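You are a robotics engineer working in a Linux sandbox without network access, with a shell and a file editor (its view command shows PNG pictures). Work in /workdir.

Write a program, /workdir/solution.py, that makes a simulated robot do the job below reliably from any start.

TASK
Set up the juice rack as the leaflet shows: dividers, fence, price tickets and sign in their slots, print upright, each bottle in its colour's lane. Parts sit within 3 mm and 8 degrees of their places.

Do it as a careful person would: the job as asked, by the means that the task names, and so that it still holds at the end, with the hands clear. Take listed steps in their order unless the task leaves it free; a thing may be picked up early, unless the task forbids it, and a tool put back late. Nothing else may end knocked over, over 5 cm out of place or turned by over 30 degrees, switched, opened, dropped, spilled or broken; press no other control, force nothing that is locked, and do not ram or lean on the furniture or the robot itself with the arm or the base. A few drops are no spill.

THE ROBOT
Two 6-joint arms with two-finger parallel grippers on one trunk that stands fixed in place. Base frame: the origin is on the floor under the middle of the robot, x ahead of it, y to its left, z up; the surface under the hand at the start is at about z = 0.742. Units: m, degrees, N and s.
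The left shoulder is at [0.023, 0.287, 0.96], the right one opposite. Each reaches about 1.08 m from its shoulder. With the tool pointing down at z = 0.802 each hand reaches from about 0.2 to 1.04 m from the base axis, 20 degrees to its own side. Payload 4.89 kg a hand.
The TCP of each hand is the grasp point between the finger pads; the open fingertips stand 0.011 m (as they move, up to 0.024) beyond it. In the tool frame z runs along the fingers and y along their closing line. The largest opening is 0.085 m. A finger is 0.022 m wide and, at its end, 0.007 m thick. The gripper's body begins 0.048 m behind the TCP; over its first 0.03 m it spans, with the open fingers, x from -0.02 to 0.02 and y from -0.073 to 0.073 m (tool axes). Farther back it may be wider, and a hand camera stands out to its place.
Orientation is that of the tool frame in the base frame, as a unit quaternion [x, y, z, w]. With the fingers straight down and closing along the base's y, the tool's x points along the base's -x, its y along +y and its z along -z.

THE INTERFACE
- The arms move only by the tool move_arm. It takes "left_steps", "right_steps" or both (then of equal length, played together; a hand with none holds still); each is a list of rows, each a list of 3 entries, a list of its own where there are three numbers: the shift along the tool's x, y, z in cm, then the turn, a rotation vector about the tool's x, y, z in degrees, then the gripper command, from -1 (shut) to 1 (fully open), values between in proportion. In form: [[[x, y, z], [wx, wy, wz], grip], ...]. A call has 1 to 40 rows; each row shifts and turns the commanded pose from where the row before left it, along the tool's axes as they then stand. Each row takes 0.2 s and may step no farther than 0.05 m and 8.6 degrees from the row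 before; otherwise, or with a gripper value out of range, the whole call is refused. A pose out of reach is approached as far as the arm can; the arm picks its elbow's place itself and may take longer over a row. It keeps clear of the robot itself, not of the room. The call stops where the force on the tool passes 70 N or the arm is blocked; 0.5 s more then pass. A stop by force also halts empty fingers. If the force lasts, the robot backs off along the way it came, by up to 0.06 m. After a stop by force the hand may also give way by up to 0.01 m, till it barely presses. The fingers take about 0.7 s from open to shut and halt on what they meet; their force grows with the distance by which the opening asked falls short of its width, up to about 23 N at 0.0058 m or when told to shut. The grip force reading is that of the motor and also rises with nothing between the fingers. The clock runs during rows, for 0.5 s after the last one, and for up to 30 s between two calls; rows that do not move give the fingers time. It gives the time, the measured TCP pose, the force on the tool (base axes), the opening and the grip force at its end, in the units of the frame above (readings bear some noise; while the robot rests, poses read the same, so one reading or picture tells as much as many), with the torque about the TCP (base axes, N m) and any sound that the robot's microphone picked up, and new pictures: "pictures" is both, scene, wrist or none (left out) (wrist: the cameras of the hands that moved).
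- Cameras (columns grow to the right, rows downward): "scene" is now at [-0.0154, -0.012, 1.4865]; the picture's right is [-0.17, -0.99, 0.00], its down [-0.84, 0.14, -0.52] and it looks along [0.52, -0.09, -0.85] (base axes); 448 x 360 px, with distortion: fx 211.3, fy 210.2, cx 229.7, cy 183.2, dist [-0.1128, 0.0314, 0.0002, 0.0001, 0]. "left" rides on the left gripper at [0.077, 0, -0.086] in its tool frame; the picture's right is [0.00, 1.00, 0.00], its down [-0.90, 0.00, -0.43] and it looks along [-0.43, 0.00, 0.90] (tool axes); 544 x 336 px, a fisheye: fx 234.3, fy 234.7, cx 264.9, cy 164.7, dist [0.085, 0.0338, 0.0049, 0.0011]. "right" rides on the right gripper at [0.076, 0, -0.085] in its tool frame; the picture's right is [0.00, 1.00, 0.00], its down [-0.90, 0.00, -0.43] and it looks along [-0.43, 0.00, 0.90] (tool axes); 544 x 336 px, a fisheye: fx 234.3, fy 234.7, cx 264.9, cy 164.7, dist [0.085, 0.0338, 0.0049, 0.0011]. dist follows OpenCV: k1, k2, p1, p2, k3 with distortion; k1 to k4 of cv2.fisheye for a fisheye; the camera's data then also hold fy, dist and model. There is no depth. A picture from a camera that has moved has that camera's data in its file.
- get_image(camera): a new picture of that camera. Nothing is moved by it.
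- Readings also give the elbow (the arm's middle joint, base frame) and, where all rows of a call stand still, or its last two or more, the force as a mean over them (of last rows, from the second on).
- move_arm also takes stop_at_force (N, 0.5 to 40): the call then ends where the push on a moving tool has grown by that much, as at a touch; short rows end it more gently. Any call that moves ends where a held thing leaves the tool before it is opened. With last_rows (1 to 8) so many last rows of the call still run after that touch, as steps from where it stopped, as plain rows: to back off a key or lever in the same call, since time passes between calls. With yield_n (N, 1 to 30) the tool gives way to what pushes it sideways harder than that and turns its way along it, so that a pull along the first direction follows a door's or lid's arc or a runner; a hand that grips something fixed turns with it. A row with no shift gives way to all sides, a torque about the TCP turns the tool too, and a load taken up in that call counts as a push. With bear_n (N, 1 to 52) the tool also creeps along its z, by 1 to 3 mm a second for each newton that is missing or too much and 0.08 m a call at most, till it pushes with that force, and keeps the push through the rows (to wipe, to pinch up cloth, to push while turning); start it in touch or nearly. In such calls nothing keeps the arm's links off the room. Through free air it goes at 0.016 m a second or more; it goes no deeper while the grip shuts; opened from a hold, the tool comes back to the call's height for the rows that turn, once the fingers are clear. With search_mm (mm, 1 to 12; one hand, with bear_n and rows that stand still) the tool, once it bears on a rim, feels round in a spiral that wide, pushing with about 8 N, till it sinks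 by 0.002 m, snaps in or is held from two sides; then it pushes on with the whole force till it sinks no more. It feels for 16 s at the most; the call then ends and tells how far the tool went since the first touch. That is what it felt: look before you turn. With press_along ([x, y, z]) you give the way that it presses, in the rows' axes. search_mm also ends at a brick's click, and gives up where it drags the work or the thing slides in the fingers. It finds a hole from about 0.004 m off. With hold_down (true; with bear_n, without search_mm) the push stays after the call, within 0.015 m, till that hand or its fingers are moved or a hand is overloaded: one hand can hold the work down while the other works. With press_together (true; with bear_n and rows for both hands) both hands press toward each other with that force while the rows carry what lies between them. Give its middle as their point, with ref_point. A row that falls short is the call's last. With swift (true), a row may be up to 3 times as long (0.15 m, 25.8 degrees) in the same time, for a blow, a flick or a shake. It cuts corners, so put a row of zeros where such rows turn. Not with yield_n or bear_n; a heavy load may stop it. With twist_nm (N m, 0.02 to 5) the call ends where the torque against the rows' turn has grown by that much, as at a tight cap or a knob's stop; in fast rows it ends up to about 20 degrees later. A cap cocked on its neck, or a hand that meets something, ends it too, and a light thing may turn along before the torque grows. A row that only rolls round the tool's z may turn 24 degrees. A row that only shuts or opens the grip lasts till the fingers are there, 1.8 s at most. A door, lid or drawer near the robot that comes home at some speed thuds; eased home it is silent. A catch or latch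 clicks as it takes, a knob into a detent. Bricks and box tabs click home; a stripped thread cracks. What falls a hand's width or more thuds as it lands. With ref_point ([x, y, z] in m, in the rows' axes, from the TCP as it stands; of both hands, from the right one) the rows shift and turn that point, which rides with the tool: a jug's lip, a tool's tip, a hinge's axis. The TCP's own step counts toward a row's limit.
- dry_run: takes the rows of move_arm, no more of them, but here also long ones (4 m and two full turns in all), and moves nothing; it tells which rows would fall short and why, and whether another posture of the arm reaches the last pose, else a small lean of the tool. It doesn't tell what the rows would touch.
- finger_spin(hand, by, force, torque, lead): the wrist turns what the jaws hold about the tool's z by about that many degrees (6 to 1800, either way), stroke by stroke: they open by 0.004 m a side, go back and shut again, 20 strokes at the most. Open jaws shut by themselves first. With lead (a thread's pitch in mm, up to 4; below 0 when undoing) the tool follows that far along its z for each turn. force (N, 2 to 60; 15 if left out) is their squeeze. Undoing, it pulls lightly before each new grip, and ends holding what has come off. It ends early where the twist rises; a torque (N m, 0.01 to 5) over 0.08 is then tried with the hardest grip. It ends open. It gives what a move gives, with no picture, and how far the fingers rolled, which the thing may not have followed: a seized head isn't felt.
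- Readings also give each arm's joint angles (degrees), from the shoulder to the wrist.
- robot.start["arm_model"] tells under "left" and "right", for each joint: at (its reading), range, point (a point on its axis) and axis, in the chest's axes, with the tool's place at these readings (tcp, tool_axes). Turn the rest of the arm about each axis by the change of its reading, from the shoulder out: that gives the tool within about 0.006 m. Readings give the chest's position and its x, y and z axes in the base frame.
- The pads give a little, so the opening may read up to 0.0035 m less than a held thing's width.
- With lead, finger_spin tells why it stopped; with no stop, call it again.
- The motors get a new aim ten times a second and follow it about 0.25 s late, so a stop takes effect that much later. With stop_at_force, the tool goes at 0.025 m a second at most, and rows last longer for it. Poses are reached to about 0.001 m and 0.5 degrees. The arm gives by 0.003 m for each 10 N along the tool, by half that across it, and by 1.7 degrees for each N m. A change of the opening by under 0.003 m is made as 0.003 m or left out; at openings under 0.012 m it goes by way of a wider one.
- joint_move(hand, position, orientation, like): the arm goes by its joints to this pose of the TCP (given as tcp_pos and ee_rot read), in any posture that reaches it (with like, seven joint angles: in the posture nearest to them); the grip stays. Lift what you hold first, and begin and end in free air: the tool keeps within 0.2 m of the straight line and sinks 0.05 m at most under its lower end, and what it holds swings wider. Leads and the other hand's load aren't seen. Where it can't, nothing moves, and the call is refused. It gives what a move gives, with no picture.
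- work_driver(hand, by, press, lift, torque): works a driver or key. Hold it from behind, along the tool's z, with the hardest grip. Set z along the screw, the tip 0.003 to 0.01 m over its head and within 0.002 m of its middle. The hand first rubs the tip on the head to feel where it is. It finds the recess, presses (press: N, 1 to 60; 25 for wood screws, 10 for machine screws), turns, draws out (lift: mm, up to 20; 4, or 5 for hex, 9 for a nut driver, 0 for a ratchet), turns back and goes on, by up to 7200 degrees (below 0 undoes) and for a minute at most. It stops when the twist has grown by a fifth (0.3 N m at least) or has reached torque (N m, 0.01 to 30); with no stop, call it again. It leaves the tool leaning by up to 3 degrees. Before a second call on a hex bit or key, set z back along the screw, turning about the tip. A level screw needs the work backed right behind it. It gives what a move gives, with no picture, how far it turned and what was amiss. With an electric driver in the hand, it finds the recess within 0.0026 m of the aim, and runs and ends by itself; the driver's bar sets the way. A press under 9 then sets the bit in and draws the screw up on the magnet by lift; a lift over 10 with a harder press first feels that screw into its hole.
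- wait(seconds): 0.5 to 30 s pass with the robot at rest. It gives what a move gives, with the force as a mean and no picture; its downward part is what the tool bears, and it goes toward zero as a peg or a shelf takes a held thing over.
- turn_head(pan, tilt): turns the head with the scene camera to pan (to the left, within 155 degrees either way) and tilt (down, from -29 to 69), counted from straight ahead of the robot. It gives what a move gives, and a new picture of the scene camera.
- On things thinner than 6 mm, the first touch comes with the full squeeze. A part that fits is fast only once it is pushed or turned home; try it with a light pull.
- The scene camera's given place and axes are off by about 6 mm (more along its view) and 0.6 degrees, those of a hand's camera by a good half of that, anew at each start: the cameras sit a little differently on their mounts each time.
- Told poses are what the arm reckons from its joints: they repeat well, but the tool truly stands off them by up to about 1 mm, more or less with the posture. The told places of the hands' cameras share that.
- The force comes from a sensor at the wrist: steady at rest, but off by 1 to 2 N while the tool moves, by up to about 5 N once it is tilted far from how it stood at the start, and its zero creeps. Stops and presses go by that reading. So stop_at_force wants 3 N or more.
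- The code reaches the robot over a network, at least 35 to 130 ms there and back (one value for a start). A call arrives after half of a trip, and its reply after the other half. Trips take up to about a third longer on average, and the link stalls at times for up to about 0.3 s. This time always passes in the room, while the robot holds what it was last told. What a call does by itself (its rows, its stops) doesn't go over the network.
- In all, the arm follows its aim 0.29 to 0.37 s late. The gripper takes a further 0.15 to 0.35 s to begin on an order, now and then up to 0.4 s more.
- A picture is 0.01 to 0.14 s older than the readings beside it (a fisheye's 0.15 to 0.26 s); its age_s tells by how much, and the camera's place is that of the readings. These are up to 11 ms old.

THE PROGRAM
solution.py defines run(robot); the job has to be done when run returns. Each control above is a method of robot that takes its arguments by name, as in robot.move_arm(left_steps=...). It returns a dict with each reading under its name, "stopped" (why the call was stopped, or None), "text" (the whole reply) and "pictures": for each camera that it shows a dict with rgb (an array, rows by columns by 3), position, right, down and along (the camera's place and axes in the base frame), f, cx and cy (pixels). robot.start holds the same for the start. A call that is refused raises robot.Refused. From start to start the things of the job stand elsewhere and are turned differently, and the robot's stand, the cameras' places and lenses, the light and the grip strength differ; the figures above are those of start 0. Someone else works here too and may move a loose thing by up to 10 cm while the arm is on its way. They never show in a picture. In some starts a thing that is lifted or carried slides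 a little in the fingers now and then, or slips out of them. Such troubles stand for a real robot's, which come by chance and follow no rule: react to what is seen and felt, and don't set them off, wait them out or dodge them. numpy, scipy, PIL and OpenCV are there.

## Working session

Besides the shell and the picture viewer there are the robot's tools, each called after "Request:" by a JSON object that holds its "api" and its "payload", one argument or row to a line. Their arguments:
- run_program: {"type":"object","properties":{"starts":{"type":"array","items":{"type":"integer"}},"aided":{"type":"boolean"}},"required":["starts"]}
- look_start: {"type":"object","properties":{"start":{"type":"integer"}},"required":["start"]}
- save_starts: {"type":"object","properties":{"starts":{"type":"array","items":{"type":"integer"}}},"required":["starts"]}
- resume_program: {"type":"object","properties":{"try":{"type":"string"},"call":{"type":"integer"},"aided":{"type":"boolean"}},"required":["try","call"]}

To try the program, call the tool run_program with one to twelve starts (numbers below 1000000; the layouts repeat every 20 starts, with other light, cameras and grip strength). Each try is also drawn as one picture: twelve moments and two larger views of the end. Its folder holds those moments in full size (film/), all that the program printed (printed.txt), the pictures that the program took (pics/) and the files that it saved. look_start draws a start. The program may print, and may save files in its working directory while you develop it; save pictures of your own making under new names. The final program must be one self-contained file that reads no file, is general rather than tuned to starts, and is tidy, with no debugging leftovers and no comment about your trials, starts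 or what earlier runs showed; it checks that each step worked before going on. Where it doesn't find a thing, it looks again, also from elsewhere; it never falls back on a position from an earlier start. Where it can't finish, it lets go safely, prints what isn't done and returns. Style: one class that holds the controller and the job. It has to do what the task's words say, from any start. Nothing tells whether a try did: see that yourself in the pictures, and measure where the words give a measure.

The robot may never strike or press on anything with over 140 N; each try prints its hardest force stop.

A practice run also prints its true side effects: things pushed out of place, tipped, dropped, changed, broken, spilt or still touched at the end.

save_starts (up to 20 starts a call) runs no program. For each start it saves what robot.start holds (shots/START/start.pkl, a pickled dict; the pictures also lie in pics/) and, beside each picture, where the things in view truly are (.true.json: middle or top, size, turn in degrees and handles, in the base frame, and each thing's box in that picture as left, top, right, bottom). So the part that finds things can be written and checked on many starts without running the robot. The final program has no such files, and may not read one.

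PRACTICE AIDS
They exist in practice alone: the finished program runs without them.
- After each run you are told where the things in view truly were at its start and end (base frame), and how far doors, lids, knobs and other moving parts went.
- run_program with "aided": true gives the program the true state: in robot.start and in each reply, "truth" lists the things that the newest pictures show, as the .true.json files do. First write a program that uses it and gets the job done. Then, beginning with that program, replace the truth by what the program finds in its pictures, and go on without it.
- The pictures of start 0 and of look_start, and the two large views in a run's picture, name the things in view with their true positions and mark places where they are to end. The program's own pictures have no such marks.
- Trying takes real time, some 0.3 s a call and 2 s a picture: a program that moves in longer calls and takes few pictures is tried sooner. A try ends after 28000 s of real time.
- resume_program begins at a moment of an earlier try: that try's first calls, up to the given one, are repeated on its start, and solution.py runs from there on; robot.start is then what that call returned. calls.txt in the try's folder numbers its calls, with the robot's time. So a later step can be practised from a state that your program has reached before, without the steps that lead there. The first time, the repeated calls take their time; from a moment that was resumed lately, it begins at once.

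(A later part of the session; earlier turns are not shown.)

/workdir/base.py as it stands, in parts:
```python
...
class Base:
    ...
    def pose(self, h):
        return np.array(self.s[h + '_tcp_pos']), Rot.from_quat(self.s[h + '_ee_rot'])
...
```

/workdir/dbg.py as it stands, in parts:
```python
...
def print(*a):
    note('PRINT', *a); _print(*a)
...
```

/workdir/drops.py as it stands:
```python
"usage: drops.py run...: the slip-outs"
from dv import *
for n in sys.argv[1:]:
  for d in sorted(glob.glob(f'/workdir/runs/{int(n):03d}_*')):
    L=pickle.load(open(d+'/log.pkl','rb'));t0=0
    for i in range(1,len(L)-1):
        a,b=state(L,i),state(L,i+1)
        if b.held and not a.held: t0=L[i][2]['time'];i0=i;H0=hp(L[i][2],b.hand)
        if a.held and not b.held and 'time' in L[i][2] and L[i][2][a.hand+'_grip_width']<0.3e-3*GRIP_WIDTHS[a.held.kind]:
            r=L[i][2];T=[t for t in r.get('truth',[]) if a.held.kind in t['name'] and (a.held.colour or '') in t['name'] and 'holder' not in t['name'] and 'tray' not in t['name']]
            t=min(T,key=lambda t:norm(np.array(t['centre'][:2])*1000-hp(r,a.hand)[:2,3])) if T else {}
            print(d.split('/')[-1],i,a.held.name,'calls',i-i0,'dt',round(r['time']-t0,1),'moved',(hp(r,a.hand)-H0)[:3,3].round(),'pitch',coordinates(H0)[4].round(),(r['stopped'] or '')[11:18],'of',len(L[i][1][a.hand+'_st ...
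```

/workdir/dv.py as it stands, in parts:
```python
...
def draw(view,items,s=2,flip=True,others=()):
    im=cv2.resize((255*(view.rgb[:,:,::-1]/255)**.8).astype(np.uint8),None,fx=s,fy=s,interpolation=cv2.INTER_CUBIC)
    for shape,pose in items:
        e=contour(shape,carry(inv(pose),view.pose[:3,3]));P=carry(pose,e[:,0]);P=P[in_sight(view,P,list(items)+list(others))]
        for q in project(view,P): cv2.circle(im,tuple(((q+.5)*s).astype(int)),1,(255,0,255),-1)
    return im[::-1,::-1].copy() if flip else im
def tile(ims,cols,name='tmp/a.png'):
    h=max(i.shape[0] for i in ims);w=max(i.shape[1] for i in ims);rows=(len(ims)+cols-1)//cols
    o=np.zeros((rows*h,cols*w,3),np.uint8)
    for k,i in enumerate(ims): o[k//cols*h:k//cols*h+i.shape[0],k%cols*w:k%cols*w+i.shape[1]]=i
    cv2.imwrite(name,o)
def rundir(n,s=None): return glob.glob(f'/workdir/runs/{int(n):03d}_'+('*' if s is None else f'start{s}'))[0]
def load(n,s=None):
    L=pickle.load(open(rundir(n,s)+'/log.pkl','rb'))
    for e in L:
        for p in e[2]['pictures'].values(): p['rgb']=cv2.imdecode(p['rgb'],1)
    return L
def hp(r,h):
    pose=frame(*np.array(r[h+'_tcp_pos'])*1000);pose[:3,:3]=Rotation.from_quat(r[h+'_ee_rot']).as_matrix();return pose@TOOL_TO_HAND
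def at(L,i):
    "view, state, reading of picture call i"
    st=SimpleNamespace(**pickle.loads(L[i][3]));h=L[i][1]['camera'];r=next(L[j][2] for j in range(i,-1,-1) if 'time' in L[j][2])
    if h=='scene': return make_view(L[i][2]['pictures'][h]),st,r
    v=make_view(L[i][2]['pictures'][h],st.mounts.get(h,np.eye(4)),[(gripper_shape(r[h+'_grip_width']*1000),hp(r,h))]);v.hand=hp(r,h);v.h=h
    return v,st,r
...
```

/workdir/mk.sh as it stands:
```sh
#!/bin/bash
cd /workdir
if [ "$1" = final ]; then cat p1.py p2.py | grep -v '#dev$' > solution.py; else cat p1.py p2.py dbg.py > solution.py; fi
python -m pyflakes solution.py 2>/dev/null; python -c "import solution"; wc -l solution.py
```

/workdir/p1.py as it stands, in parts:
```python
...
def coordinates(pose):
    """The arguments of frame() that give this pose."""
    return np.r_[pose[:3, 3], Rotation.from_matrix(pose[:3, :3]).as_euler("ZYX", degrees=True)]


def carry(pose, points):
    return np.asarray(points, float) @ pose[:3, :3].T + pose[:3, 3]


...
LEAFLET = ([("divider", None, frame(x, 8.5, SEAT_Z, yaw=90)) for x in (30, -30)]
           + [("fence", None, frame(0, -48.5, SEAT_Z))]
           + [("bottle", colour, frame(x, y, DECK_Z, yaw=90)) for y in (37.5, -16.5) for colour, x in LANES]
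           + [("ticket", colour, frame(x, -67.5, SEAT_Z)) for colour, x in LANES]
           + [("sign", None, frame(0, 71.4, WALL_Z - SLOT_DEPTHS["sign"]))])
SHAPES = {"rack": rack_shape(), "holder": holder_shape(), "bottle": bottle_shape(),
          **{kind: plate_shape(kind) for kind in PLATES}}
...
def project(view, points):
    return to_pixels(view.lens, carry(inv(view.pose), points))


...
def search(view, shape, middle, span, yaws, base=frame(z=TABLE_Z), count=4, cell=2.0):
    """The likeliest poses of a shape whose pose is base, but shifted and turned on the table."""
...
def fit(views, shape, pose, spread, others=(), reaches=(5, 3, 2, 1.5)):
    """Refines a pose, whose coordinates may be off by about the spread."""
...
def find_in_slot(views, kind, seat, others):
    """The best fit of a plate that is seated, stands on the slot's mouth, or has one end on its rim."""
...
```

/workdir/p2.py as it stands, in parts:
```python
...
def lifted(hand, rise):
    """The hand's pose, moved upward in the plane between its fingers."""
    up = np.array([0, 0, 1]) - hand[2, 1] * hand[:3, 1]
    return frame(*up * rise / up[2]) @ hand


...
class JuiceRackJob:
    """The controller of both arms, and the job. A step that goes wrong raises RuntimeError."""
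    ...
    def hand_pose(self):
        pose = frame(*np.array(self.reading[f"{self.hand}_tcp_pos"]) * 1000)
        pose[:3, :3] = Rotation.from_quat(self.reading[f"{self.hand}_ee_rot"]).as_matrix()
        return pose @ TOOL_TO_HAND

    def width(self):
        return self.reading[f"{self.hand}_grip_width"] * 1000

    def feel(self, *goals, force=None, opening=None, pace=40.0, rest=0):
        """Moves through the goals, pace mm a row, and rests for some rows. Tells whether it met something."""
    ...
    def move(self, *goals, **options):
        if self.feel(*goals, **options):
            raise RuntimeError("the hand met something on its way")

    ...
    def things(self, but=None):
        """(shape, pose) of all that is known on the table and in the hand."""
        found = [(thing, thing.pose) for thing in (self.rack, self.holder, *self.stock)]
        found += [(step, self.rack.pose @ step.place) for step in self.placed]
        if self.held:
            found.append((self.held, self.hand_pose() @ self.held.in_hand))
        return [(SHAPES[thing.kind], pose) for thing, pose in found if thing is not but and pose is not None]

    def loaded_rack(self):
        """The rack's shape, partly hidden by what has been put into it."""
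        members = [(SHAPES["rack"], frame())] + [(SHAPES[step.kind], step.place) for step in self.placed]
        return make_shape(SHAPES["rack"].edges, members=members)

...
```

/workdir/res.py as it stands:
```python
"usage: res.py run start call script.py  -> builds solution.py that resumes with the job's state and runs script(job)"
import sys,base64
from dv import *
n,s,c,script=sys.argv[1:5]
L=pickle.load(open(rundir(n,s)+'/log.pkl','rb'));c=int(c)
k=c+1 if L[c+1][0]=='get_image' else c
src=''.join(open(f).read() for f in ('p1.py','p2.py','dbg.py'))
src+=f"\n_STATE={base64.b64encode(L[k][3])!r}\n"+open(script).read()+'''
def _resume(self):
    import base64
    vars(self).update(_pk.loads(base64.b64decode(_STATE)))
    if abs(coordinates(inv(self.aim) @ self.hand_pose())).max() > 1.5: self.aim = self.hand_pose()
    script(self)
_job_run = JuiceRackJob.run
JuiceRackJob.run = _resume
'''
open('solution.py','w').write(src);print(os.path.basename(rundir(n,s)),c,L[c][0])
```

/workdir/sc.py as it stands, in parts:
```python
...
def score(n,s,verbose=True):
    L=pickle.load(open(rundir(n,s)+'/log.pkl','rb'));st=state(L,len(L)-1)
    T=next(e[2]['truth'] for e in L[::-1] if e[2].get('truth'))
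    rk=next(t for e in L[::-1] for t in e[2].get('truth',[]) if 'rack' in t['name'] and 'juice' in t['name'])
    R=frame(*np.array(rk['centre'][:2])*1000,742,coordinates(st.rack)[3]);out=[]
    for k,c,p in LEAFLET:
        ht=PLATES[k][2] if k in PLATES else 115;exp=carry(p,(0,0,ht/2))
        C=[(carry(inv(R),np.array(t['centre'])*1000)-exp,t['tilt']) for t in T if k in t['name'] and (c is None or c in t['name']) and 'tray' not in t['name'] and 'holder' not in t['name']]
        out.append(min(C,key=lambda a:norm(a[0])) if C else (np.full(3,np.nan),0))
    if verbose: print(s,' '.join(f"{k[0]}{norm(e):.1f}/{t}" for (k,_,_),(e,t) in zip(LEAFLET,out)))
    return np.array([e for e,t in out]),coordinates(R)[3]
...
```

View /workdir/tmp/a.png

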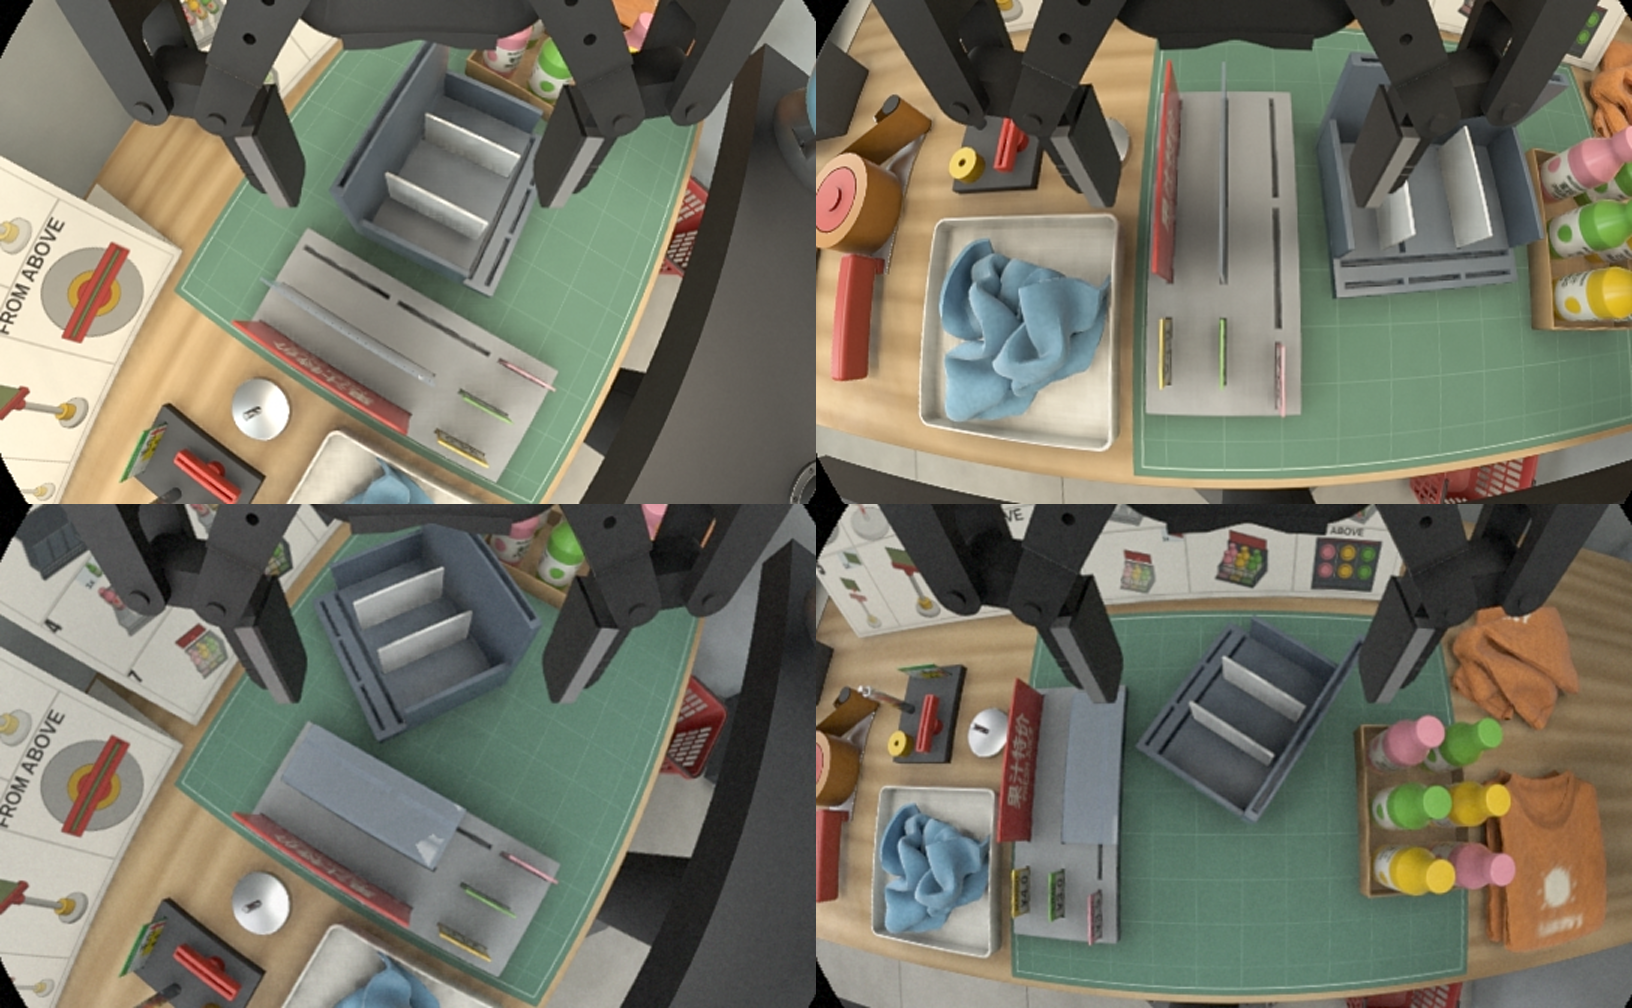

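```bash
cd /workdir && sed -i 's/coordinates(st.rack)/coordinates(st.rack.pose)/' sc.py && python sc.py 13; python drops.py 13; grep -h "check" runs/013_start{6,10,13,14,16}/notes.txt | grep False | cut -c1-170; echo; grep -B2 -A3 "fence is not where" runs/013_start10/notes.txt | cut -c1-170;  grep -B5 "end was not felt" runs/013_start1[01]/notes.txt -h | grep -v STOP| cut -c1-170; grep -A22 "pink ticket grip" runs/013_start15/notes.txt | grep -v STOP | head -14| cut -c1-170
```

```text
5 d1.2/0 d0.7/0 f0.5/0 b0.9/0 b1.4/0 b1.5/0 b0.7/0 b1.1/0 b1.6/0 t1.3/5 t1.1/0 t0.5/0 s1.2/0
6 d0.8/0 d1.1/0 f0.5/0 b1.6/0 b0.7/0 b1.2/0 b1.2/0 b0.9/0 b1.2/0 t2.1/5 t1.7/5 t0.4/0 s1.3/0
8 d0.3/0 d0.2/0 f1.2/0 b1.6/0 b1.2/0 b2.1/0 b1.5/0 b1.8/0 b0.7/0 t1.6/5 t0.5/0 t2.1/5 s1.2/0
9 d1.0/0 d21.6/0 f201.3/0 b128.0/0 b207.2/0 b231.3/0 b106.0/0 b176.1/0 b234.8/0 t258.2/0 t243.0/0 t114.2/0 s257.2/0
10 d1.1/0 d1.3/0 f0.3/0 b1.1/0 b1.2/0 b1.0/0 b1.5/0 b1.0/0 b1.0/0 t1.9/5 t1.4/5 t1.8/5 s0.6/0
11 d0.3/0 d0.8/0 f0.8/0 b1.4/0 b1.1/0 b1.8/0 b1.1/0 b0.7/0 b1.2/0 t1.4/5 t0.9/5 t1.5/5 s1.3/0
12 d0.8/0 d0.1/0 f0.2/0 b248.5/0 b234.3/0 b187.3/0 b216.3/0 b205.5/0 b133.5/0 t334.1/0 t351.8/0 t272.8/0 s201.5/0
13 d0.8/0 d1.9/5 f1.0/0 b1.2/0 b1.9/0 b0.9/0 b1.5/0 b0.6/0 b1.4/0 t2.0/5 t2.1/5 t1.5/5 s0.8/0
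14 d0.4/0 d0.8/0 f0.5/0 b0.8/0 b0.6/0 b0.9/0 b1.0/0 b0.6/0 b0.6/0 t1.3/5 t1.7/5 t1.2/5 s0.4/0
15 d0.6/0 d0.2/0 f0.6/0 b0.7/0 b1.8/0 b1.0/0 b1.0/0 b0.9/0 b1.1/0 t0.5/0 t0.5/0 t5.0/13 s0.6/0
16 d1.2/0 d0.7/0 f0.6/0 b0.6/0 b0.8/0 b0.7/0 b0.8/0 b0.9/0 b1.0/0 t321.1/0 t347.6/0 t275.5/0 s215.2/0
17 d0.7/0 d0.3/0 f154.0/90 b175.8/0 b204.9/0 b129.3/0 b226.9/0 b257.6/0 b183.1/0 t220.2/0 t305.4/0 t337.5/0 s321.3/0
013_start10 234 green ticket calls 2 dt 2.9 moved [-0. -0. 96.] pitch 0.0 row 4 ( of 14 -> [ 1. -1. 21.] 0
013_start11 87 green bottle calls 2 dt 2.9 moved [ 0. -0. 98.] pitch -0.0 row 4 ( of 15 -> [ 9.  1. 57.] 0
013_start16 38 divider calls 2 dt 2.8 moved [-0.  0. 92.] pitch -0.0 row 4 ( of 18 -> [ 0. -2. 29.] 4
013_start16 214 green ticket calls 2 dt 2.6 moved [-1.  1. 85.] pitch -0.0 row 4 ( of 24 -> [-2. -2. 21.] 0
013_start17 57 fence calls 2 dt 3.2 moved [ -0.   1. 108.] pitch 0.0 row 5 ( of 17 -> [  0. -31.  13.] 90
013_start5 194 yellow ticket calls 1 dt 1.7 moved [-0. -0. 15.] pitch -0.0 row 4 ( of 4 -> [-1.  2. 21.] 0
013_start8 57 fence calls 2 dt 3.0 moved [ -0.   0. 119.] pitch -0.0 row 5 ( of 20 -> [-1.  0. 33.] 0
013_start9 38 divider calls 2 dt 4.3 moved [  60. -111.  151.] pitch 0.0 row 14  of 15 -> [ 64. -94.  41.] 2
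[125]    check [ 1.    6.14 -0.01  0.    0.    0.  ] 0.84 0.79 False pink TRUE [ 1.3  6.6 -0.5] 0 [0.758, 0.873]
[129]    check [0.96 6.11 0.   0.   0.   0.  ] 0.92 0.89 False pink TRUE [ 1.4  6.5 -0.5] 0 [0.758, 0.873]
[125]    check [ 0.93 -2.05 -0.    0.    0.    0.  ] 0.76 0.63 False yellow TRUE [ 1.  -1.8 -0.5] 0 [0.758, 0.873]
[131]    check [ 0.91 -2.26  0.01  0.    0.    0.  ] 0.85 0.77 False yellow TRUE [ 0.8 -2.2 -0.5] 0 [0.758, 0.873]
[206]    check [ 0.52 -2.17 -0.   -0.    0.    0.  ] 0.76 0.56 False pink TRUE [ 1.  -1.9 -0.5] 0 [0.758, 0.873]
[212]    check [ 0.1  -2.22  0.01 -0.    0.    0.  ] 0.86 0.81 False pink TRUE [ 0.6 -1.9 -0.5] 0 [0.758, 0.873]
[124]    check [ 0.19 -6.6   0.01 -0.    0.    0.  ] 0.92 0.91 False pink TRUE [ 0.3 -5.8 -0.5] 0 [0.758, 0.873]
[130]    check [ 0.19 -6.56  0.01  0.    0.    0.  ] 0.91 0.9 False pink TRUE [ 0.3 -5.9 -0.5] 0 [0.758, 0.873]
[190]    check [-0.42  2.49  0.   -0.    0.    0.  ] 0.92 0.91 False pink TRUE [-0.3  2.4 -0.5] 0 [0.758, 0.873]
[196]    check [-0.39  2.59 -0.    0.    0.    0.  ] 0.94 0.92 False pink TRUE [-0.4  2.3 -0.5] 0 [0.758, 0.873]
[109]    check [ 4.73  0.25 -0.    0.    0.    0.  ] 0.93 0.9 False yellow TRUE [ 4.3 -0.  -0.5] 0 [0.758, 0.873]
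[113]    check [4.41 0.2  0.01 0.   0.   0.  ] 0.87 0.81 False yellow TRUE [ 4.4  0.  -0.5] 0 [0.758, 0.873]
[128]    check [0.09 6.37 0.01 0.   0.   0.  ] 0.87 0.83 False yellow TRUE [-0.1  6.3 -0.5] 0 [0.758, 0.873]
[132]    check [0.06 6.49 0.01 0.   0.   0.  ] 0.87 0.83 False yellow TRUE [ 0.   6.3 -0.5] 0 [0.758, 0.873]
[147]    check [0.67 6.45 0.01 0.   0.   0.  ] 0.9 0.88 False yellow TRUE [ 0.8  6.6 -0.5] 0 [0.758, 0.873]
[151]    check [0.62 6.5  0.01 0.   0.   0.  ] 0.82 0.79 False yellow TRUE [ 1.   6.6 -0.5] 0 [0.758, 0.873]
[181]    check [-0.41  6.44 -0.01 -0.    0.    0.  ] 0.88 0.87 False pink TRUE [-0.4  6.3 -0.5] 0 [0.758, 0.873]
[185]    check [-0.74  6.42  0.01  0.    0.    0.  ] 0.87 0.76 False pink TRUE [-0.6  6.2 -0.5] 0 [0.758, 0.873]
[230]    check [ 0.71  6.32 -0.01  0.    0.    0.  ] 0.87 0.77 False yellow TRUE [ 0.2  6.3 -0.5] 0 [0.758, 0.873]
[234]    check [ 0.49  6.1   0.   -0.    0.    0.  ] 0.85 0.78 False yellow TRUE [ 0.2  6.  -0.5] 0 [0.758, 0.873]
[264]    check [-0.13 -3.38 -0.01  0.    0.    0.  ] 0.84 0.73 False pink TRUE [-0.6 -2.9 -0.5] 0 [0.758, 0.873]
[268]    check [-0.31 -3.4  -0.   -0.    0.    0.  ] 0.85 0.76 False pink TRUE [-0.6 -2.9 -0.5] 0 [0.758, 0.873]
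[51]    check [ 6.56 -0.14  5.46 -0.04 -6.31  0.37] 0.34 0.11 False None TRUE [  0.9 -59.6   0. ] 0 [0.747, 0.805]
[188]    check [-0.35  5.22 -0.    0.    0.    0.  ] 0.87 0.86 False pink TRUE [-0.7  6.2 -0.5] 0 [0.758, 0.873]
[192]    check [-0.08  5.21 -0.01  0.    0.    0.  ] 0.95 0.94 False pink TRUE [-1.3  5.3 -0.5] 0 [0.758, 0.873]

[53] fence seen [ 0.    0.34  0.    0.3   0.   -0.29] 0.45 0.0 None
[53]    track holder [-0.26  0.4   0.    0.16] 0.6 0.74
[53] PRINT fence: the fence is not where it was
[55] survey rack [712.93 -24.53 742.62 170.72   0.     0.  ] 0.45 0.66
[59] holder [618.77 171.91 742.04   0.4    0.     0.  ] 0.66
[59]    fence [-0.22 -0.62  0.01  0.02  0.   -1.01] 0.68 0.37 None
[68]    track rack [-0.63 -0.42  0.04 -0.01] 0.22 0.47
[68]       above None [ 5.8 27.5] [0.3, -0.1, -0.1] TRUE [-3.1  0.4 33. ] 4 [0.774, 0.851]
[69]       floor None [3.96 7.8 ] [0.5, 0.2, 0.7] TRUE [-1.1  0.7 13. ] 3 [0.755, 0.831]
[70]       end False [-8.6  7.4] [-0.2, 0.0, -0.6] TRUE [11.2 -0.4 12. ] 3 [0.754, 0.83]
[70] PRINT fence: the slot's end was not felt
--
[212]    track rack [-0.24  0.16 -0.01  0.03] 0.45 0.78
[212]       above None [ 4.64 19.18] [0.5, -0.9, 0.8] TRUE [-2.9 11.2 27. ] 15 [0.773, 0.817]
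[213]       floor None [3.86 3.35] [0.7, -1.4, 0.8] TRUE [-1.4  6.  12. ] 16 [0.758, 0.802]
[214]       end False [-8.64  3.99] [0.0, -0.9, 1.1] TRUE [10.7  6.7 13. ] 15 [0.758, 0.803]
[214] PRINT yellow ticket: the slot's end was not felt
--
[222]    track rack [-0.14 -0.27  0.    0.13] 0.52 0.75
[222]       above None [ 4.7  20.45] [0.4, -0.7, 1.1] TRUE [-2.  10.2 28. ] 15 [0.774, 0.819]
[223]       floor None [4.36 3.48] [0.0, -0.9, 2.0] TRUE [-1.4  7.1 12. ] 16 [0.758, 0.802]
[224]       end False [-8.76  4.63] [0.0, -0.7, 0.7] TRUE [10.8  7.7 13. ] 15 [0.759, 0.803]
[224] PRINT yellow ticket: the slot's end was not felt
[210] pink ticket grip 3.3 [-20.62  -0.53  49.92  -0.4  -30.     0.79] 6.98
[212] pink ticket seen [ 0.24  0.26  0.    0.09  0.   -0.18] 0.79 0.21 pink
[212]    track holder [ 0.26 -0.34 -0.03 -0.02] 0.74 0.8
[214]    width 2.0
[217]    track rack [-0.12 -0.55  0.03  0.02] 0.66 0.68
[219]    track rack [-0.05  0.39  0.1   0.18] 0.36 0.49
[219]       above None [ 3.48 19.83] [-0.3, 0.4, 0.6] TRUE [-2.6 -9.6 24. ] 17 [0.769, 0.816]
[220]       floor None [3.39 2.76] [-0.1, -0.1, 0.3] TRUE [-2.4 -6.5  8. ] 16 [0.752, 0.8]
[221]       end True [2.37 3.43] [0.8, 0.2, 0.6] TRUE [-1.4 -6.2  8. ] 17 [0.752, 0.8]
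[222]       down True [5.53 2.31] [0.7, -0.5, 1.1] TRUE [-2.4 -6.5  9. ] 15 [0.754, 0.799]
[227]    track rack [-0.04  0.06  0.08 -0.25] 0.35 0.57
[229]    check [ 0.45 -0.45  0.   -0.01  0.   -0.76] 0.64 0.38 True pink TRUE [ 0.5 -0.9  5. ] 13 [0.747, 0.8]
[229] sign grip 6.0 [ 0.    1.46 72.22  0.    0.   -1.27] 31.52
[231] sign seen [-0.09  0.3  -0.    0.19  0.   -0.71] 0.81 0.06 None
```

```bash
cd /workdir && cat > tmp/q.py <<'E'
import sys; sys.path.insert(0,'/workdir')
from dv import *
for s,a,b in ((14,120,128),(13,118,124),(10,119,125)):
    L=pickle.load(open(rundir(13,s)+'/log.pkl','rb'))
    for i in range(a,b):
        r=L[i][2]
        if 'time' not in r: continue
        H=hp(r,'right');t=min((t for t in r['truth'] if 'juice bottle' in t['name']),key=lambda t:norm(np.array(t['centre'][:2])*1000-(H[:2,3] if i<b-1 else c)));c=np.array(t['centre'][:2])*1000
        print(s,i,r['time'],coordinates(H)[:4].round(1),r['right_grip_width'],r['right_grasp_force'],r['right_ft_force'],t['centre'],t['tilt'],(r['stopped'] or '')[11:18])
E
python tmp/q.py
```

```text
14 121 260.9 [500.5  -3.6 893.   79. ] 0.0286 43.1 [0.1, -0.8, -1.1] [0.501, -0.003, 0.83] 0 
14 123 264.0 [499.2  -3.7 878.9  79.5] 0.0286 44.1 [0.2, -0.1, 0.5] [0.5, -0.003, 0.816] 0 row 11 
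14 124 265.3 [499.3  -3.7 879.   79.5] 0.0425 0.0 [0.4, -0.3, 1.0] [0.494, -0.002, 0.815] 0 
14 125 266.6 [499.3  -3.7 908.7  79.5] 0.0425 0.1 [0.1, -0.7, 0.1] [0.494, -0.002, 0.815] 0 
14 126 267.4 [499.3  -3.6 916.2  79.5] 0.0425 0.0 [0.3, -0.4, 0.2] [0.494, -0.002, 0.815] 0 
14 127 269.3 [509.1  45.7 917.9  79. ] 0.0853 0.0 [0.3, -0.5, 0.2] [0.494, -0.002, 0.815] 0 
13 119 262.2 [528.  -82.4 878.7 -82.5] 0.0288 29.8 [0.5, 0.3, 0.8] [0.528, -0.083, 0.816] 0 row 12 
13 120 263.6 [528.  -82.4 878.7 -82.5] 0.0418 0.6 [0.5, 0.2, 0.0] [0.522, -0.083, 0.816] 0 
13 121 265.0 [528.  -82.5 908.9 -82.5] 0.0418 0.0 [0.4, 0.1, -0.1] [0.522, -0.083, 0.815] 0 
13 122 266.0 [527.8 -82.5 916.5 -82.5] 0.0418 0.0 [0.7, 0.5, 0.2] [0.522, -0.083, 0.815] 0 
13 123 268.6 [ 534.5 -142.2  917.6  -82.5] 0.0853 0.0 [0.5, 0.2, 0.7] [0.522, -0.083, 0.815] 0 
10 120 273.6 [645.1 -53.4 878.8  80.9] 0.0288 35.8 [0.4, 0.6, 0.4] [0.645, -0.054, 0.816] 0 row 11 
10 121 275.0 [645.  -53.3 878.9  80.9] 0.0425 0.1 [0.8, 0.6, -0.2] [0.643, -0.053, 0.815] 0 
10 122 276.5 [644.8 -53.2 908.6  80.9] 0.0427 0.0 [0.5, 0.8, -0.8] [0.643, -0.053, 0.815] 0 
10 123 277.4 [644.8 -52.9 916.8  80.9] 0.0427 0.1 [0.3, 0.7, -1.0] [0.643, -0.053, 0.815] 0 
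10 124 280.0 [654.3   7.1 917.6  81.3] 0.0852 0.0 [0.5, 0.2, -0.8] [0.643, -0.053, 0.815] 0 
```

```bash
cd /workdir && cat > tmp/s1.py <<'E'
def script(self):
    H=self.hand_pose()
    def tb():
        return np.array(min((t for t in self.reading['truth'] if 'juice bottle' in t['name']),key=lambda t:norm(np.array(t['centre'][:2])*1000-H[:2,3]))['centre'])*1000
    res={}
    self.held=None
    for k in range(16):
        v=['press+ramp','ramp','press','plain'][k%4]
        a=tb()
        if 'press' in v: self.move(lifted(self.aim,-1.5),rest=1)
        f=self.reading['right_ft_force'][2]
        if 'ramp' in v:
            for o in (25,28.5,32): self.move(opening=o)
        self.move(opening=42,rest=2)
        res.setdefault(v,[]).append((f,(tb()-a)[:2].round().tolist()))
        self.move(opening=0)
        self.move(lifted(self.aim,8),rest=1)
        self.feel(lifted(self.aim,-14),pace=1.8,force=3.5)
    for v in res: print(v,res[v])
E
python res.py 13 14 123 tmp/s1.py
```

```text
013_start14 123 move_arm
```

Request:
{"api": "resume_program", "payload": {
  "try": "013_start14",
  "call": 123,
  "aided": true
}}

```text
start 14: the program ran to its end; ended at 413 s after 96 calls; force stops 0; side effects: juice yellow is still touched; picture: runs/014_start14/film.png
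truly, at the start (base frame, m): grey juice rack middle [0.493, -0.04, 0.804], turned -11.0 degrees; red sign middle [0.484, 0.208, 0.781], turned -1.0 degrees; clear fence middle [0.483, 0.163, 0.779], turned -1.0 degrees; white divider middle [0.52, 0.117, 0.775], turned -1.0 degrees; white divider middle [0.407, 0.119, 0.775], turned -1.0 degrees; pink price ticket middle [0.317, 0.121, 0.767], turned -1.0 degrees; yellow price ticket middle [0.339, 0.211, 0.767], turned -1.0 degrees; green price ticket middle [0.338, 0.166, 0.767], turned -1.0 degrees; pink juice bottle middle [0.494, -0.192, 0.803], turned -107.0 degrees; pink juice bottle middle [0.367, -0.257, 0.803], turned -98.0 degrees; yellow juice bottle middle [0.43, -0.257, 0.803], turned -90.0 degrees; yellow juice bottle middle [0.368, -0.191, 0.803], turned -64.0 degrees; green juice bottle middle [0.493, -0.258, 0.803], turned -73.0 degrees; green juice bottle middle [0.431, -0.191, 0.803], turned -81.0 degrees; orange t-shirt middle [0.631, -0.43, 0.762], its own corners (two of the hem, then the upper outer ends) [[0.58, -0.453, 0.743], [0.635, -0.424, 0.742], [0.663, -0.492, 0.741], [0.587, -0.315, 0.741]], the middle of its top edge [0.676, -0.395, 0.742], 22% lying open; silver foot middle [0.514, 0.295, 0.761], turned 90.0 degrees
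truly, at the end (base frame, m): grey juice rack middle [0.493, -0.04, 0.804], turned -11.0 degrees; red sign middle [0.484, 0.208, 0.781], turned -1.0 degrees; clear fence middle [0.484, -0.088, 0.78], turned -11.0 degrees; white divider middle [0.524, -0.037, 0.776], turned 79.0 degrees; white divider middle [0.465, -0.025, 0.776], turned 79.0 degrees; pink price ticket middle [0.317, 0.121, 0.767], turned -1.0 degrees; yellow price ticket middle [0.339, 0.211, 0.767], turned -1.0 degrees; green price ticket middle [0.338, 0.166, 0.767], turned -1.0 degrees; pink juice bottle middle [0.494, -0.192, 0.803], turned -107.0 degrees; pink juice bottle middle [0.367, -0.257, 0.803], turned -98.0 degrees; yellow juice bottle middle [0.5, -0.005, 0.816], turned -91.0 degrees; yellow juice bottle middle [0.368, -0.191, 0.803], turned -64.0 degrees; green juice bottle middle [0.493, -0.258, 0.803], turned -73.0 degrees; green juice bottle middle [0.559, -0.014, 0.815], turned -81.0 degrees; grey parts holder middle [0.433, 0.164, 0.75], turned -91.0 degrees; bottle tray middle [0.431, -0.224, 0.756], turned -90.0 degrees
press+ramp [(3.2, [7.0, -1.0]), (3.3, [5.0, -1.0]), (3.4, [4.0, 0.0]), (3.0, [2.0, 0.0])]
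ramp [(-1.0, [4.0, -1.0]), (0.5, [1.0, 0.0]), (-1.1, [2.0, 0.0]), (-1.1, [2.0, 0.0])]
press [(3.7, [4.0, -1.0]), (3.2, [6.0, -1.0]), (3.3, [5.0, -1.0]), (3.2, [2.0, 0.0])]
plain [(0.9, [4.0, 0.0]), (0.3, [5.0, -1.0]), (-0.9, [4.0, -1.0]), (1.0, [1.0, 0.0])]
real 200
```

```bash
cd /workdir && cat > tmp/q.py <<'E'
import sys; sys.path.insert(0,'/workdir')
from dv import *
L=pickle.load(open(rundir(14)+'/log.pkl','rb'))
for i in list(range(0,22))+list(range(24,31)):
    r=L[i][2]
    H=hp(r,'right');t=min((t for t in r['truth'] if 'juice bottle' in t['name']),key=lambda t:norm(np.array(t['centre'][:2])*1000-H[:2,3]))
    print(i,coordinates(H)[:3].round(1),r['right_grip_width'],r['right_grasp_force'],r['right_ft_force'],t['centre'],t['tilt'],t['foot_top_z'])
E
python tmp/q.py
```

```text
0 [499.2  -3.7 879. ] 0.0286 43.5 [0.2, -0.1, 0.5] [0.5, -0.003, 0.816] 0 [0.758, 0.873]
1 [499.2  -3.7 879. ] 0.0286 44.0 [-0.4, -0.6, 3.2] [0.5, -0.003, 0.816] 0 [0.758, 0.873]
2 [499.1  -3.7 879. ] 0.0286 14.9 [0.1, -0.3, -0.1] [0.5, -0.003, 0.816] 0 [0.758, 0.873]
3 [499.2  -3.7 878.9] 0.0292 0.4 [0.7, -0.6, 1.2] [0.5, -0.003, 0.816] 0 [0.758, 0.873]
4 [499.2  -3.7 878.7] 0.032 0.0 [0.5, -0.6, -0.1] [0.502, -0.003, 0.816] 0 [0.758, 0.873]
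5 [499.3  -3.7 878.7] 0.0422 0.1 [0.4, -0.2, 0.6] [0.507, -0.004, 0.816] 0 [0.758, 0.873]
6 [499.3  -3.7 878.9] 0.0289 43.4 [0.2, -0.7, 1.5] [0.503, -0.003, 0.817] 4 [0.758, 0.876]
7 [499.4  -3.8 885.2] 0.0289 44.1 [-0.2, -0.4, -1.5] [0.503, -0.003, 0.823] 4 [0.764, 0.882]
8 [499.3  -3.7 879. ] 0.0289 43.6 [0.1, -0.3, -1.0] [0.503, -0.003, 0.817] 4 [0.758, 0.876]
9 [499.3  -3.7 878.7] 0.0289 19.0 [0.0, -0.3, -0.7] [0.503, -0.003, 0.817] 3 [0.758, 0.876]
10 [499.5  -3.7 878.8] 0.0289 0.6 [0.6, -0.2, 0.8] [0.502, -0.003, 0.816] 2 [0.758, 0.875]
11 [499.5  -3.7 878.7] 0.0316 0.4 [0.5, -0.2, 0.6] [0.503, -0.004, 0.816] 1 [0.758, 0.874]
12 [499.6  -3.7 878.7] 0.0415 0.6 [0.5, -0.5, 0.5] [0.507, -0.004, 0.816] 0 [0.758, 0.873]
13 [499.7  -3.7 879. ] 0.0289 43.4 [0.5, -0.4, 0.9] [0.503, -0.004, 0.817] 4 [0.758, 0.876]
14 [499.8  -3.9 886.5] 0.0289 43.4 [0.0, -0.2, -1.2] [0.503, -0.004, 0.824] 4 [0.765, 0.883]
15 [499.8  -3.8 879.1] 0.0289 43.7 [0.2, -0.4, -0.9] [0.503, -0.004, 0.817] 3 [0.758, 0.876]
16 [499.8  -3.8 878.8] 0.0289 44.2 [0.2, -0.6, 3.7] [0.503, -0.004, 0.817] 3 [0.758, 0.875]
17 [499.8  -3.9 878.8] 0.0422 0.0 [0.3, -0.5, 0.5] [0.507, -0.005, 0.816] 0 [0.758, 0.873]
18 [499.9  -3.8 879.2] 0.0289 43.9 [0.3, -0.4, 1.5] [0.502, -0.004, 0.816] 2 [0.758, 0.875]
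19 [499.7  -3.8 885.1] 0.0289 43.7 [0.3, -0.3, -1.4] [0.502, -0.004, 0.822] 2 [0.763, 0.881]
20 [499.7  -3.9 879.4] 0.0289 44.1 [0.3, 0.2, 0.9] [0.502, -0.004, 0.816] 2 [0.758, 0.875]
21 [499.7  -3.9 879.4] 0.0415 0.1 [0.5, -0.4, 1.3] [0.506, -0.004, 0.815] 0 [0.758, 0.873]
24 [499.   -3.9 879.8] 0.0289 44.1 [0.5, -0.3, 0.8] [0.502, -0.004, 0.816] 3 [0.758, 0.875]
25 [499.4  -3.9 879.7] 0.0289 43.9 [-0.2, -0.8, 3.3] [0.502, -0.004, 0.816] 3 [0.758, 0.875]
26 [499.3  -3.9 879.7] 0.0289 19.4 [0.3, -0.5, 0.7] [0.502, -0.004, 0.816] 3 [0.758, 0.875]
27 [499.4  -3.9 879.6] 0.0289 0.6 [0.5, -0.5, 0.8] [0.501, -0.004, 0.816] 1 [0.758, 0.874]
28 [499.4  -3.9 879.4] 0.032 0.1 [0.0, -0.6, 0.3] [0.503, -0.004, 0.816] 1 [0.758, 0.874]
29 [499.5  -3.9 879.4] 0.0422 0.3 [0.5, -0.4, 0.8] [0.507, -0.005, 0.816] 0 [0.758, 0.873]
30 [499.6  -3.8 879.5] 0.0286 43.6 [0.2, -0.4, 1.5] [0.502, -0.004, 0.816] 2 [0.758, 0.874]
```

```bash
cd /workdir && cat > tmp/s1.py <<'E'
def script(self):
    H=self.hand_pose()
    def tb():
        return np.array(min((t for t in self.reading['truth'] if 'juice bottle' in t['name']),key=lambda t:norm(np.array(t['centre'][:2])*1000-H[:2,3]))['centre'])*1000
    res={}
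    self.held=None
    self.move(opening=50)
    for k in range(15):
        v=[125,128,122.5][k%3]
        c=tb();goal=self.aim.copy();goal[:3,3]=c[0],c[1],758+v
        self.move(goal,pace=5,rest=2)
        self.move(opening=0);w=self.width()
        goal[:2,3]=H[:2,3]
        self.move(lifted(self.aim,8),lifted(goal,8),rest=2)
        self.feel(lifted(self.aim,-14),pace=1.8,force=3.5)
        a=tb()
        self.move(opening=42,rest=2)
        res.setdefault(v,[]).append((round(w,1),(tb()-a).round().tolist()))
        self.move(opening=50)
    for v in res: print(v,res[v])
E
python res.py 13 14 123 tmp/s1.py
```

```text
013_start14 123 move_arm
```

Request:
{"api": "resume_program", "payload": {
  "try": "013_start14",
  "call": 123,
  "aided": true
}}

```text
start 14: the program ran to its end; ended at 405 s after 91 calls; force stops 0; side effects: none; picture: runs/015_start14/film.png
truly, at the start (base frame, m): grey juice rack middle [0.493, -0.04, 0.804], turned -11.0 degrees; red sign middle [0.484, 0.208, 0.781], turned -1.0 degrees; clear fence middle [0.483, 0.163, 0.779], turned -1.0 degrees; white divider middle [0.52, 0.117, 0.775], turned -1.0 degrees; white divider middle [0.407, 0.119, 0.775], turned -1.0 degrees; pink price ticket middle [0.317, 0.121, 0.767], turned -1.0 degrees; yellow price ticket middle [0.339, 0.211, 0.767], turned -1.0 degrees; green price ticket middle [0.338, 0.166, 0.767], turned -1.0 degrees; pink juice bottle middle [0.494, -0.192, 0.803], turned -107.0 degrees; pink juice bottle middle [0.367, -0.257, 0.803], turned -98.0 degrees; yellow juice bottle middle [0.43, -0.257, 0.803], turned -90.0 degrees; yellow juice bottle middle [0.368, -0.191, 0.803], turned -64.0 degrees; green juice bottle middle [0.493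, -0.258, 0.803], turned -73.0 degrees; green juice bottle middle [0.431, -0.191, 0.803], turned -81.0 degrees; orange t-shirt middle [0.631, -0.43, 0.762], its own corners (two of the hem, then the upper outer ends) [[0.58, -0.453, 0.743], [0.635, -0.424, 0.742], [0.663, -0.492, 0.741], [0.587, -0.315, 0.741]], the middle of its top edge [0.676, -0.395, 0.742], 22% lying open; silver foot middle [0.514, 0.295, 0.761], turned 90.0 degrees
truly, at the end (base frame, m): grey juice rack middle [0.493, -0.04, 0.804], turned -11.0 degrees; red sign middle [0.484, 0.208, 0.781], turned -1.0 degrees; clear fence middle [0.484, -0.088, 0.78], turned -11.0 degrees; white divider middle [0.524, -0.037, 0.776], turned 79.0 degrees; white divider middle [0.463, -0.025, 0.776], turned 79.0 degrees; pink price ticket middle [0.317, 0.121, 0.767], turned -1.0 degrees; yellow price ticket middle [0.339, 0.211, 0.767], turned -1.0 degrees; green price ticket middle [0.338, 0.166, 0.767], turned -1.0 degrees; pink juice bottle middle [0.494, -0.192, 0.803], turned -107.0 degrees; pink juice bottle middle [0.367, -0.257, 0.803], turned -98.0 degrees; yellow juice bottle middle [0.499, -0.004, 0.815], turned -92.0 degrees; yellow juice bottle middle [0.368, -0.191, 0.803], turned -64.0 degrees; green juice bottle middle [0.493, -0.258, 0.803], turned -73.0 degrees; green juice bottle middle [0.559, -0.014, 0.815], turned -81.0 degrees; grey parts holder middle [0.433, 0.164, 0.75], turned -91.0 degrees; bottle tray middle [0.431, -0.224, 0.756], turned -90.0 degrees
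125 [(28.6, [0.0, 0.0, -1.0]), (28.6, [-1.0, 0.0, -1.0]), (28.6, [0.0, 0.0, -1.0]), (28.6, [0.0, 0.0, -1.0]), (28.6, [0.0, 0.0, -1.0])]
128 [(28.6, [0.0, 0.0, -1.0]), (28.6, [0.0, 0.0, 0.0]), (28.6, [0.0, 0.0, -1.0]), (28.6, [1.0, 0.0, -1.0]), (28.6, [0.0, 0.0, -1.0])]
122.5 [(28.6, [0.0, 0.0, -1.0]), (28.6, [0.0, 0.0, -1.0]), (28.6, [0.0, 0.0, -1.0]), (28.6, [-1.0, 0.0, -1.0]), (28.6, [0.0, 0.0, -1.0])]
real 161
```

```bash
cd /workdir && cat >> dv.py <<'E'
def jobat(L,i):
    "a job object with the state before call i"
    import solution as S
    j=S.JuiceRackJob.__new__(S.JuiceRackJob);vars(j).update(pickle.loads(L[i][3]));j.reading=next(L[k][2] for k in range(i,-1,-1) if 'time' in L[k][2]);return j
def crop(v,items,centre,s=5,r=200,others=()):
    c=project(v,centre).astype(int)*s+r;im=cv2.copyMakeBorder(draw(v,items,s,False,others),r,r,r,r,0)
    return im[c[1]-r:c[1]+r,c[0]-r:c[0]+r][::-1,::-1].copy()
def lines(n,s,key):
    import re
    return [(int(re.match(r'\[(\d+)',l)[1]),l) for l in open(rundir(n,s)+'/notes.txt') if key in l]
def pics(L,i,n=2): return [j for j in range(i+1) if L[j][0]=='get_image'][-n:]
E
./mk.sh; cat > tmp/q.py <<'E'
import sys; sys.path.insert(0,'/workdir')
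from dv import *
ims=[]
L=load(13,15);i=229;j=jobat(L,i);V=[at(L,k)[0] for k in pics(L,i)]
k,c,p=LEAFLET[11];seat=j.rack.pose@p;r=find_in_slot(V,k,seat,j.things())
for q in (r,r.alt): print(coordinates(inv(seat)@q.pose),q.share,q.quality,[len(m.points) for m in q.matches])
for v in V:
    for q in (r,r.alt): ims.append(crop(v,[(SHAPES[k],q.pose)],carry(seat,(0,0,20)),others=j.things()))
ims.append(crop(at(L,219)[0],[],carry(seat,(0,0,20)),2))
L=load(13,11)
for i in (212,222):
    j=jobat(L,i+1);ims.append(crop(at(L,i)[0],[(SHAPES['rack'],j.rack.pose),(SHAPES['ticket'],at(L,i)[0].hand@j.held.in_hand)],carry(j.rack.pose@LEAFLET[10][2],(0,0,20)),3,others=j.things()[:-1]))
L=load(13,10);j=jobat(L,55);v=at(L,55)[0];r=fit([v],j.loaded_rack(),j.rack.pose,(8,8,5,3,0,0));print(r.quality,r.share,[coordinates(g)[[0,1,3]] for g in search(v,j.loaded_rack(),j.mat,270,range(0,360,2),count=8)])
ims.append(crop(v,[(j.loaded_rack(),r.pose)],r.pose[:3,3],2))
tile(ims,4)
E
python tmp/q.py; grep -h -A9 "ticket grip" runs/013_start*/notes.txt | grep -E "floor" | sed 's/.*floor None//; s/\] \[[^]]*\] TRUE/] /' | cut -c1-44 | paste - - -
```

```text
955 solution.py
[ 0.45 -0.45  0.   -0.01  0.   -0.76] 0.6354166666666666 0.37515052053194525 [44, 49]
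[-0.02 -0.29  2.76 -0.39  6.04 -3.25] 0.6238532110091743 0.5563107770973966 [53, 53]
0.37181320100865123 0.7923497267759563 [array([651.33, -14.83, 170.  ]), array([711.33, -24.83, 170.  ]), array([589.33,  -4.83, 170.  ]), array([655.33, 141.17, -90.  ]), array([531.33,   3.17, 172.  ]), array([555.33,  17.17,  88.  ]), array([561.33, 137.17,  90.  ]), array([531.33,  17.17, -10.  ])]
 [4.19 0.11]  [-2.6  4.3  9. ] 15 [0.755, 0.	 [ 3.57 -0.1 ]  [-1.8  4.6  9. ] 16 [0.755, 	 [3.86 0.22]  [-2.5  4.   9. ] 16 [0.755, 0.
 [ 4.11 -0.12]  [-1.8  5.1  9. ] 16 [0.755, 	 [3.86 3.35]  [-1.4  6.  12. ] 16 [0.758, 0.	 [3.07 0.31]  [-0.4  4.3  9. ] 16 [0.755, 0.
 [3.37 0.09]  [-2.8  5.   9. ] 16 [0.755, 0.	 [3.14 0.26]  [-1.5  5.1  9. ] 16 [0.755, 0.	 [4.64 0.26]  [-3.1  5.   9. ] 16 [0.755, 0.
 [4.41 0.15]  [-3.  -5.1  9. ] 16 [0.755, 0.	 [3.4  0.41]  [-2.8 -5.8  9. ] 16 [0.755, 0.	 [4.18 0.28]  [-3.8 -5.8  9. ] 16 [0.755, 0.
 [3.77 0.32]  [-2.3 -6.7  9. ] 15 [0.755, 0.	 [4.28 0.22]  [-2.2 -5.9  9. ] 15 [0.755, 0.	 [3.39 2.76]  [-2.4 -6.5  8. ] 16 [0.752, 0.
 [3.97 0.02]  [-2.9 -4.9  9. ] 15 [0.755, 0.	 [3.04 4.81]  [-1.6 -5.1  9. ] 15 [0.756, 0.	 [3.65 0.16]  [-3.2 -6.3  9. ] 15 [0.755, 0.
 [3.06 0.32]  [-3.6 -5.6  9. ] 16 [0.755, 0.	 [3.92 0.3 ]  [-3.9 -5.2  9. ] 16 [0.755, 0.	 [3.85 2.25]  [-3.5 -6.   9. ] 15 [0.755, 0.
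 [3.28 0.57]  [-2.3  5.4  9. ] 16 [0.755, 0.	 [3.47 0.32]  [-1.5  4.8  9. ] 16 [0.755, 0.	 [ 3.29 -0.08]  [-1.3  4.4  9. ] 15 [0.755, 
```

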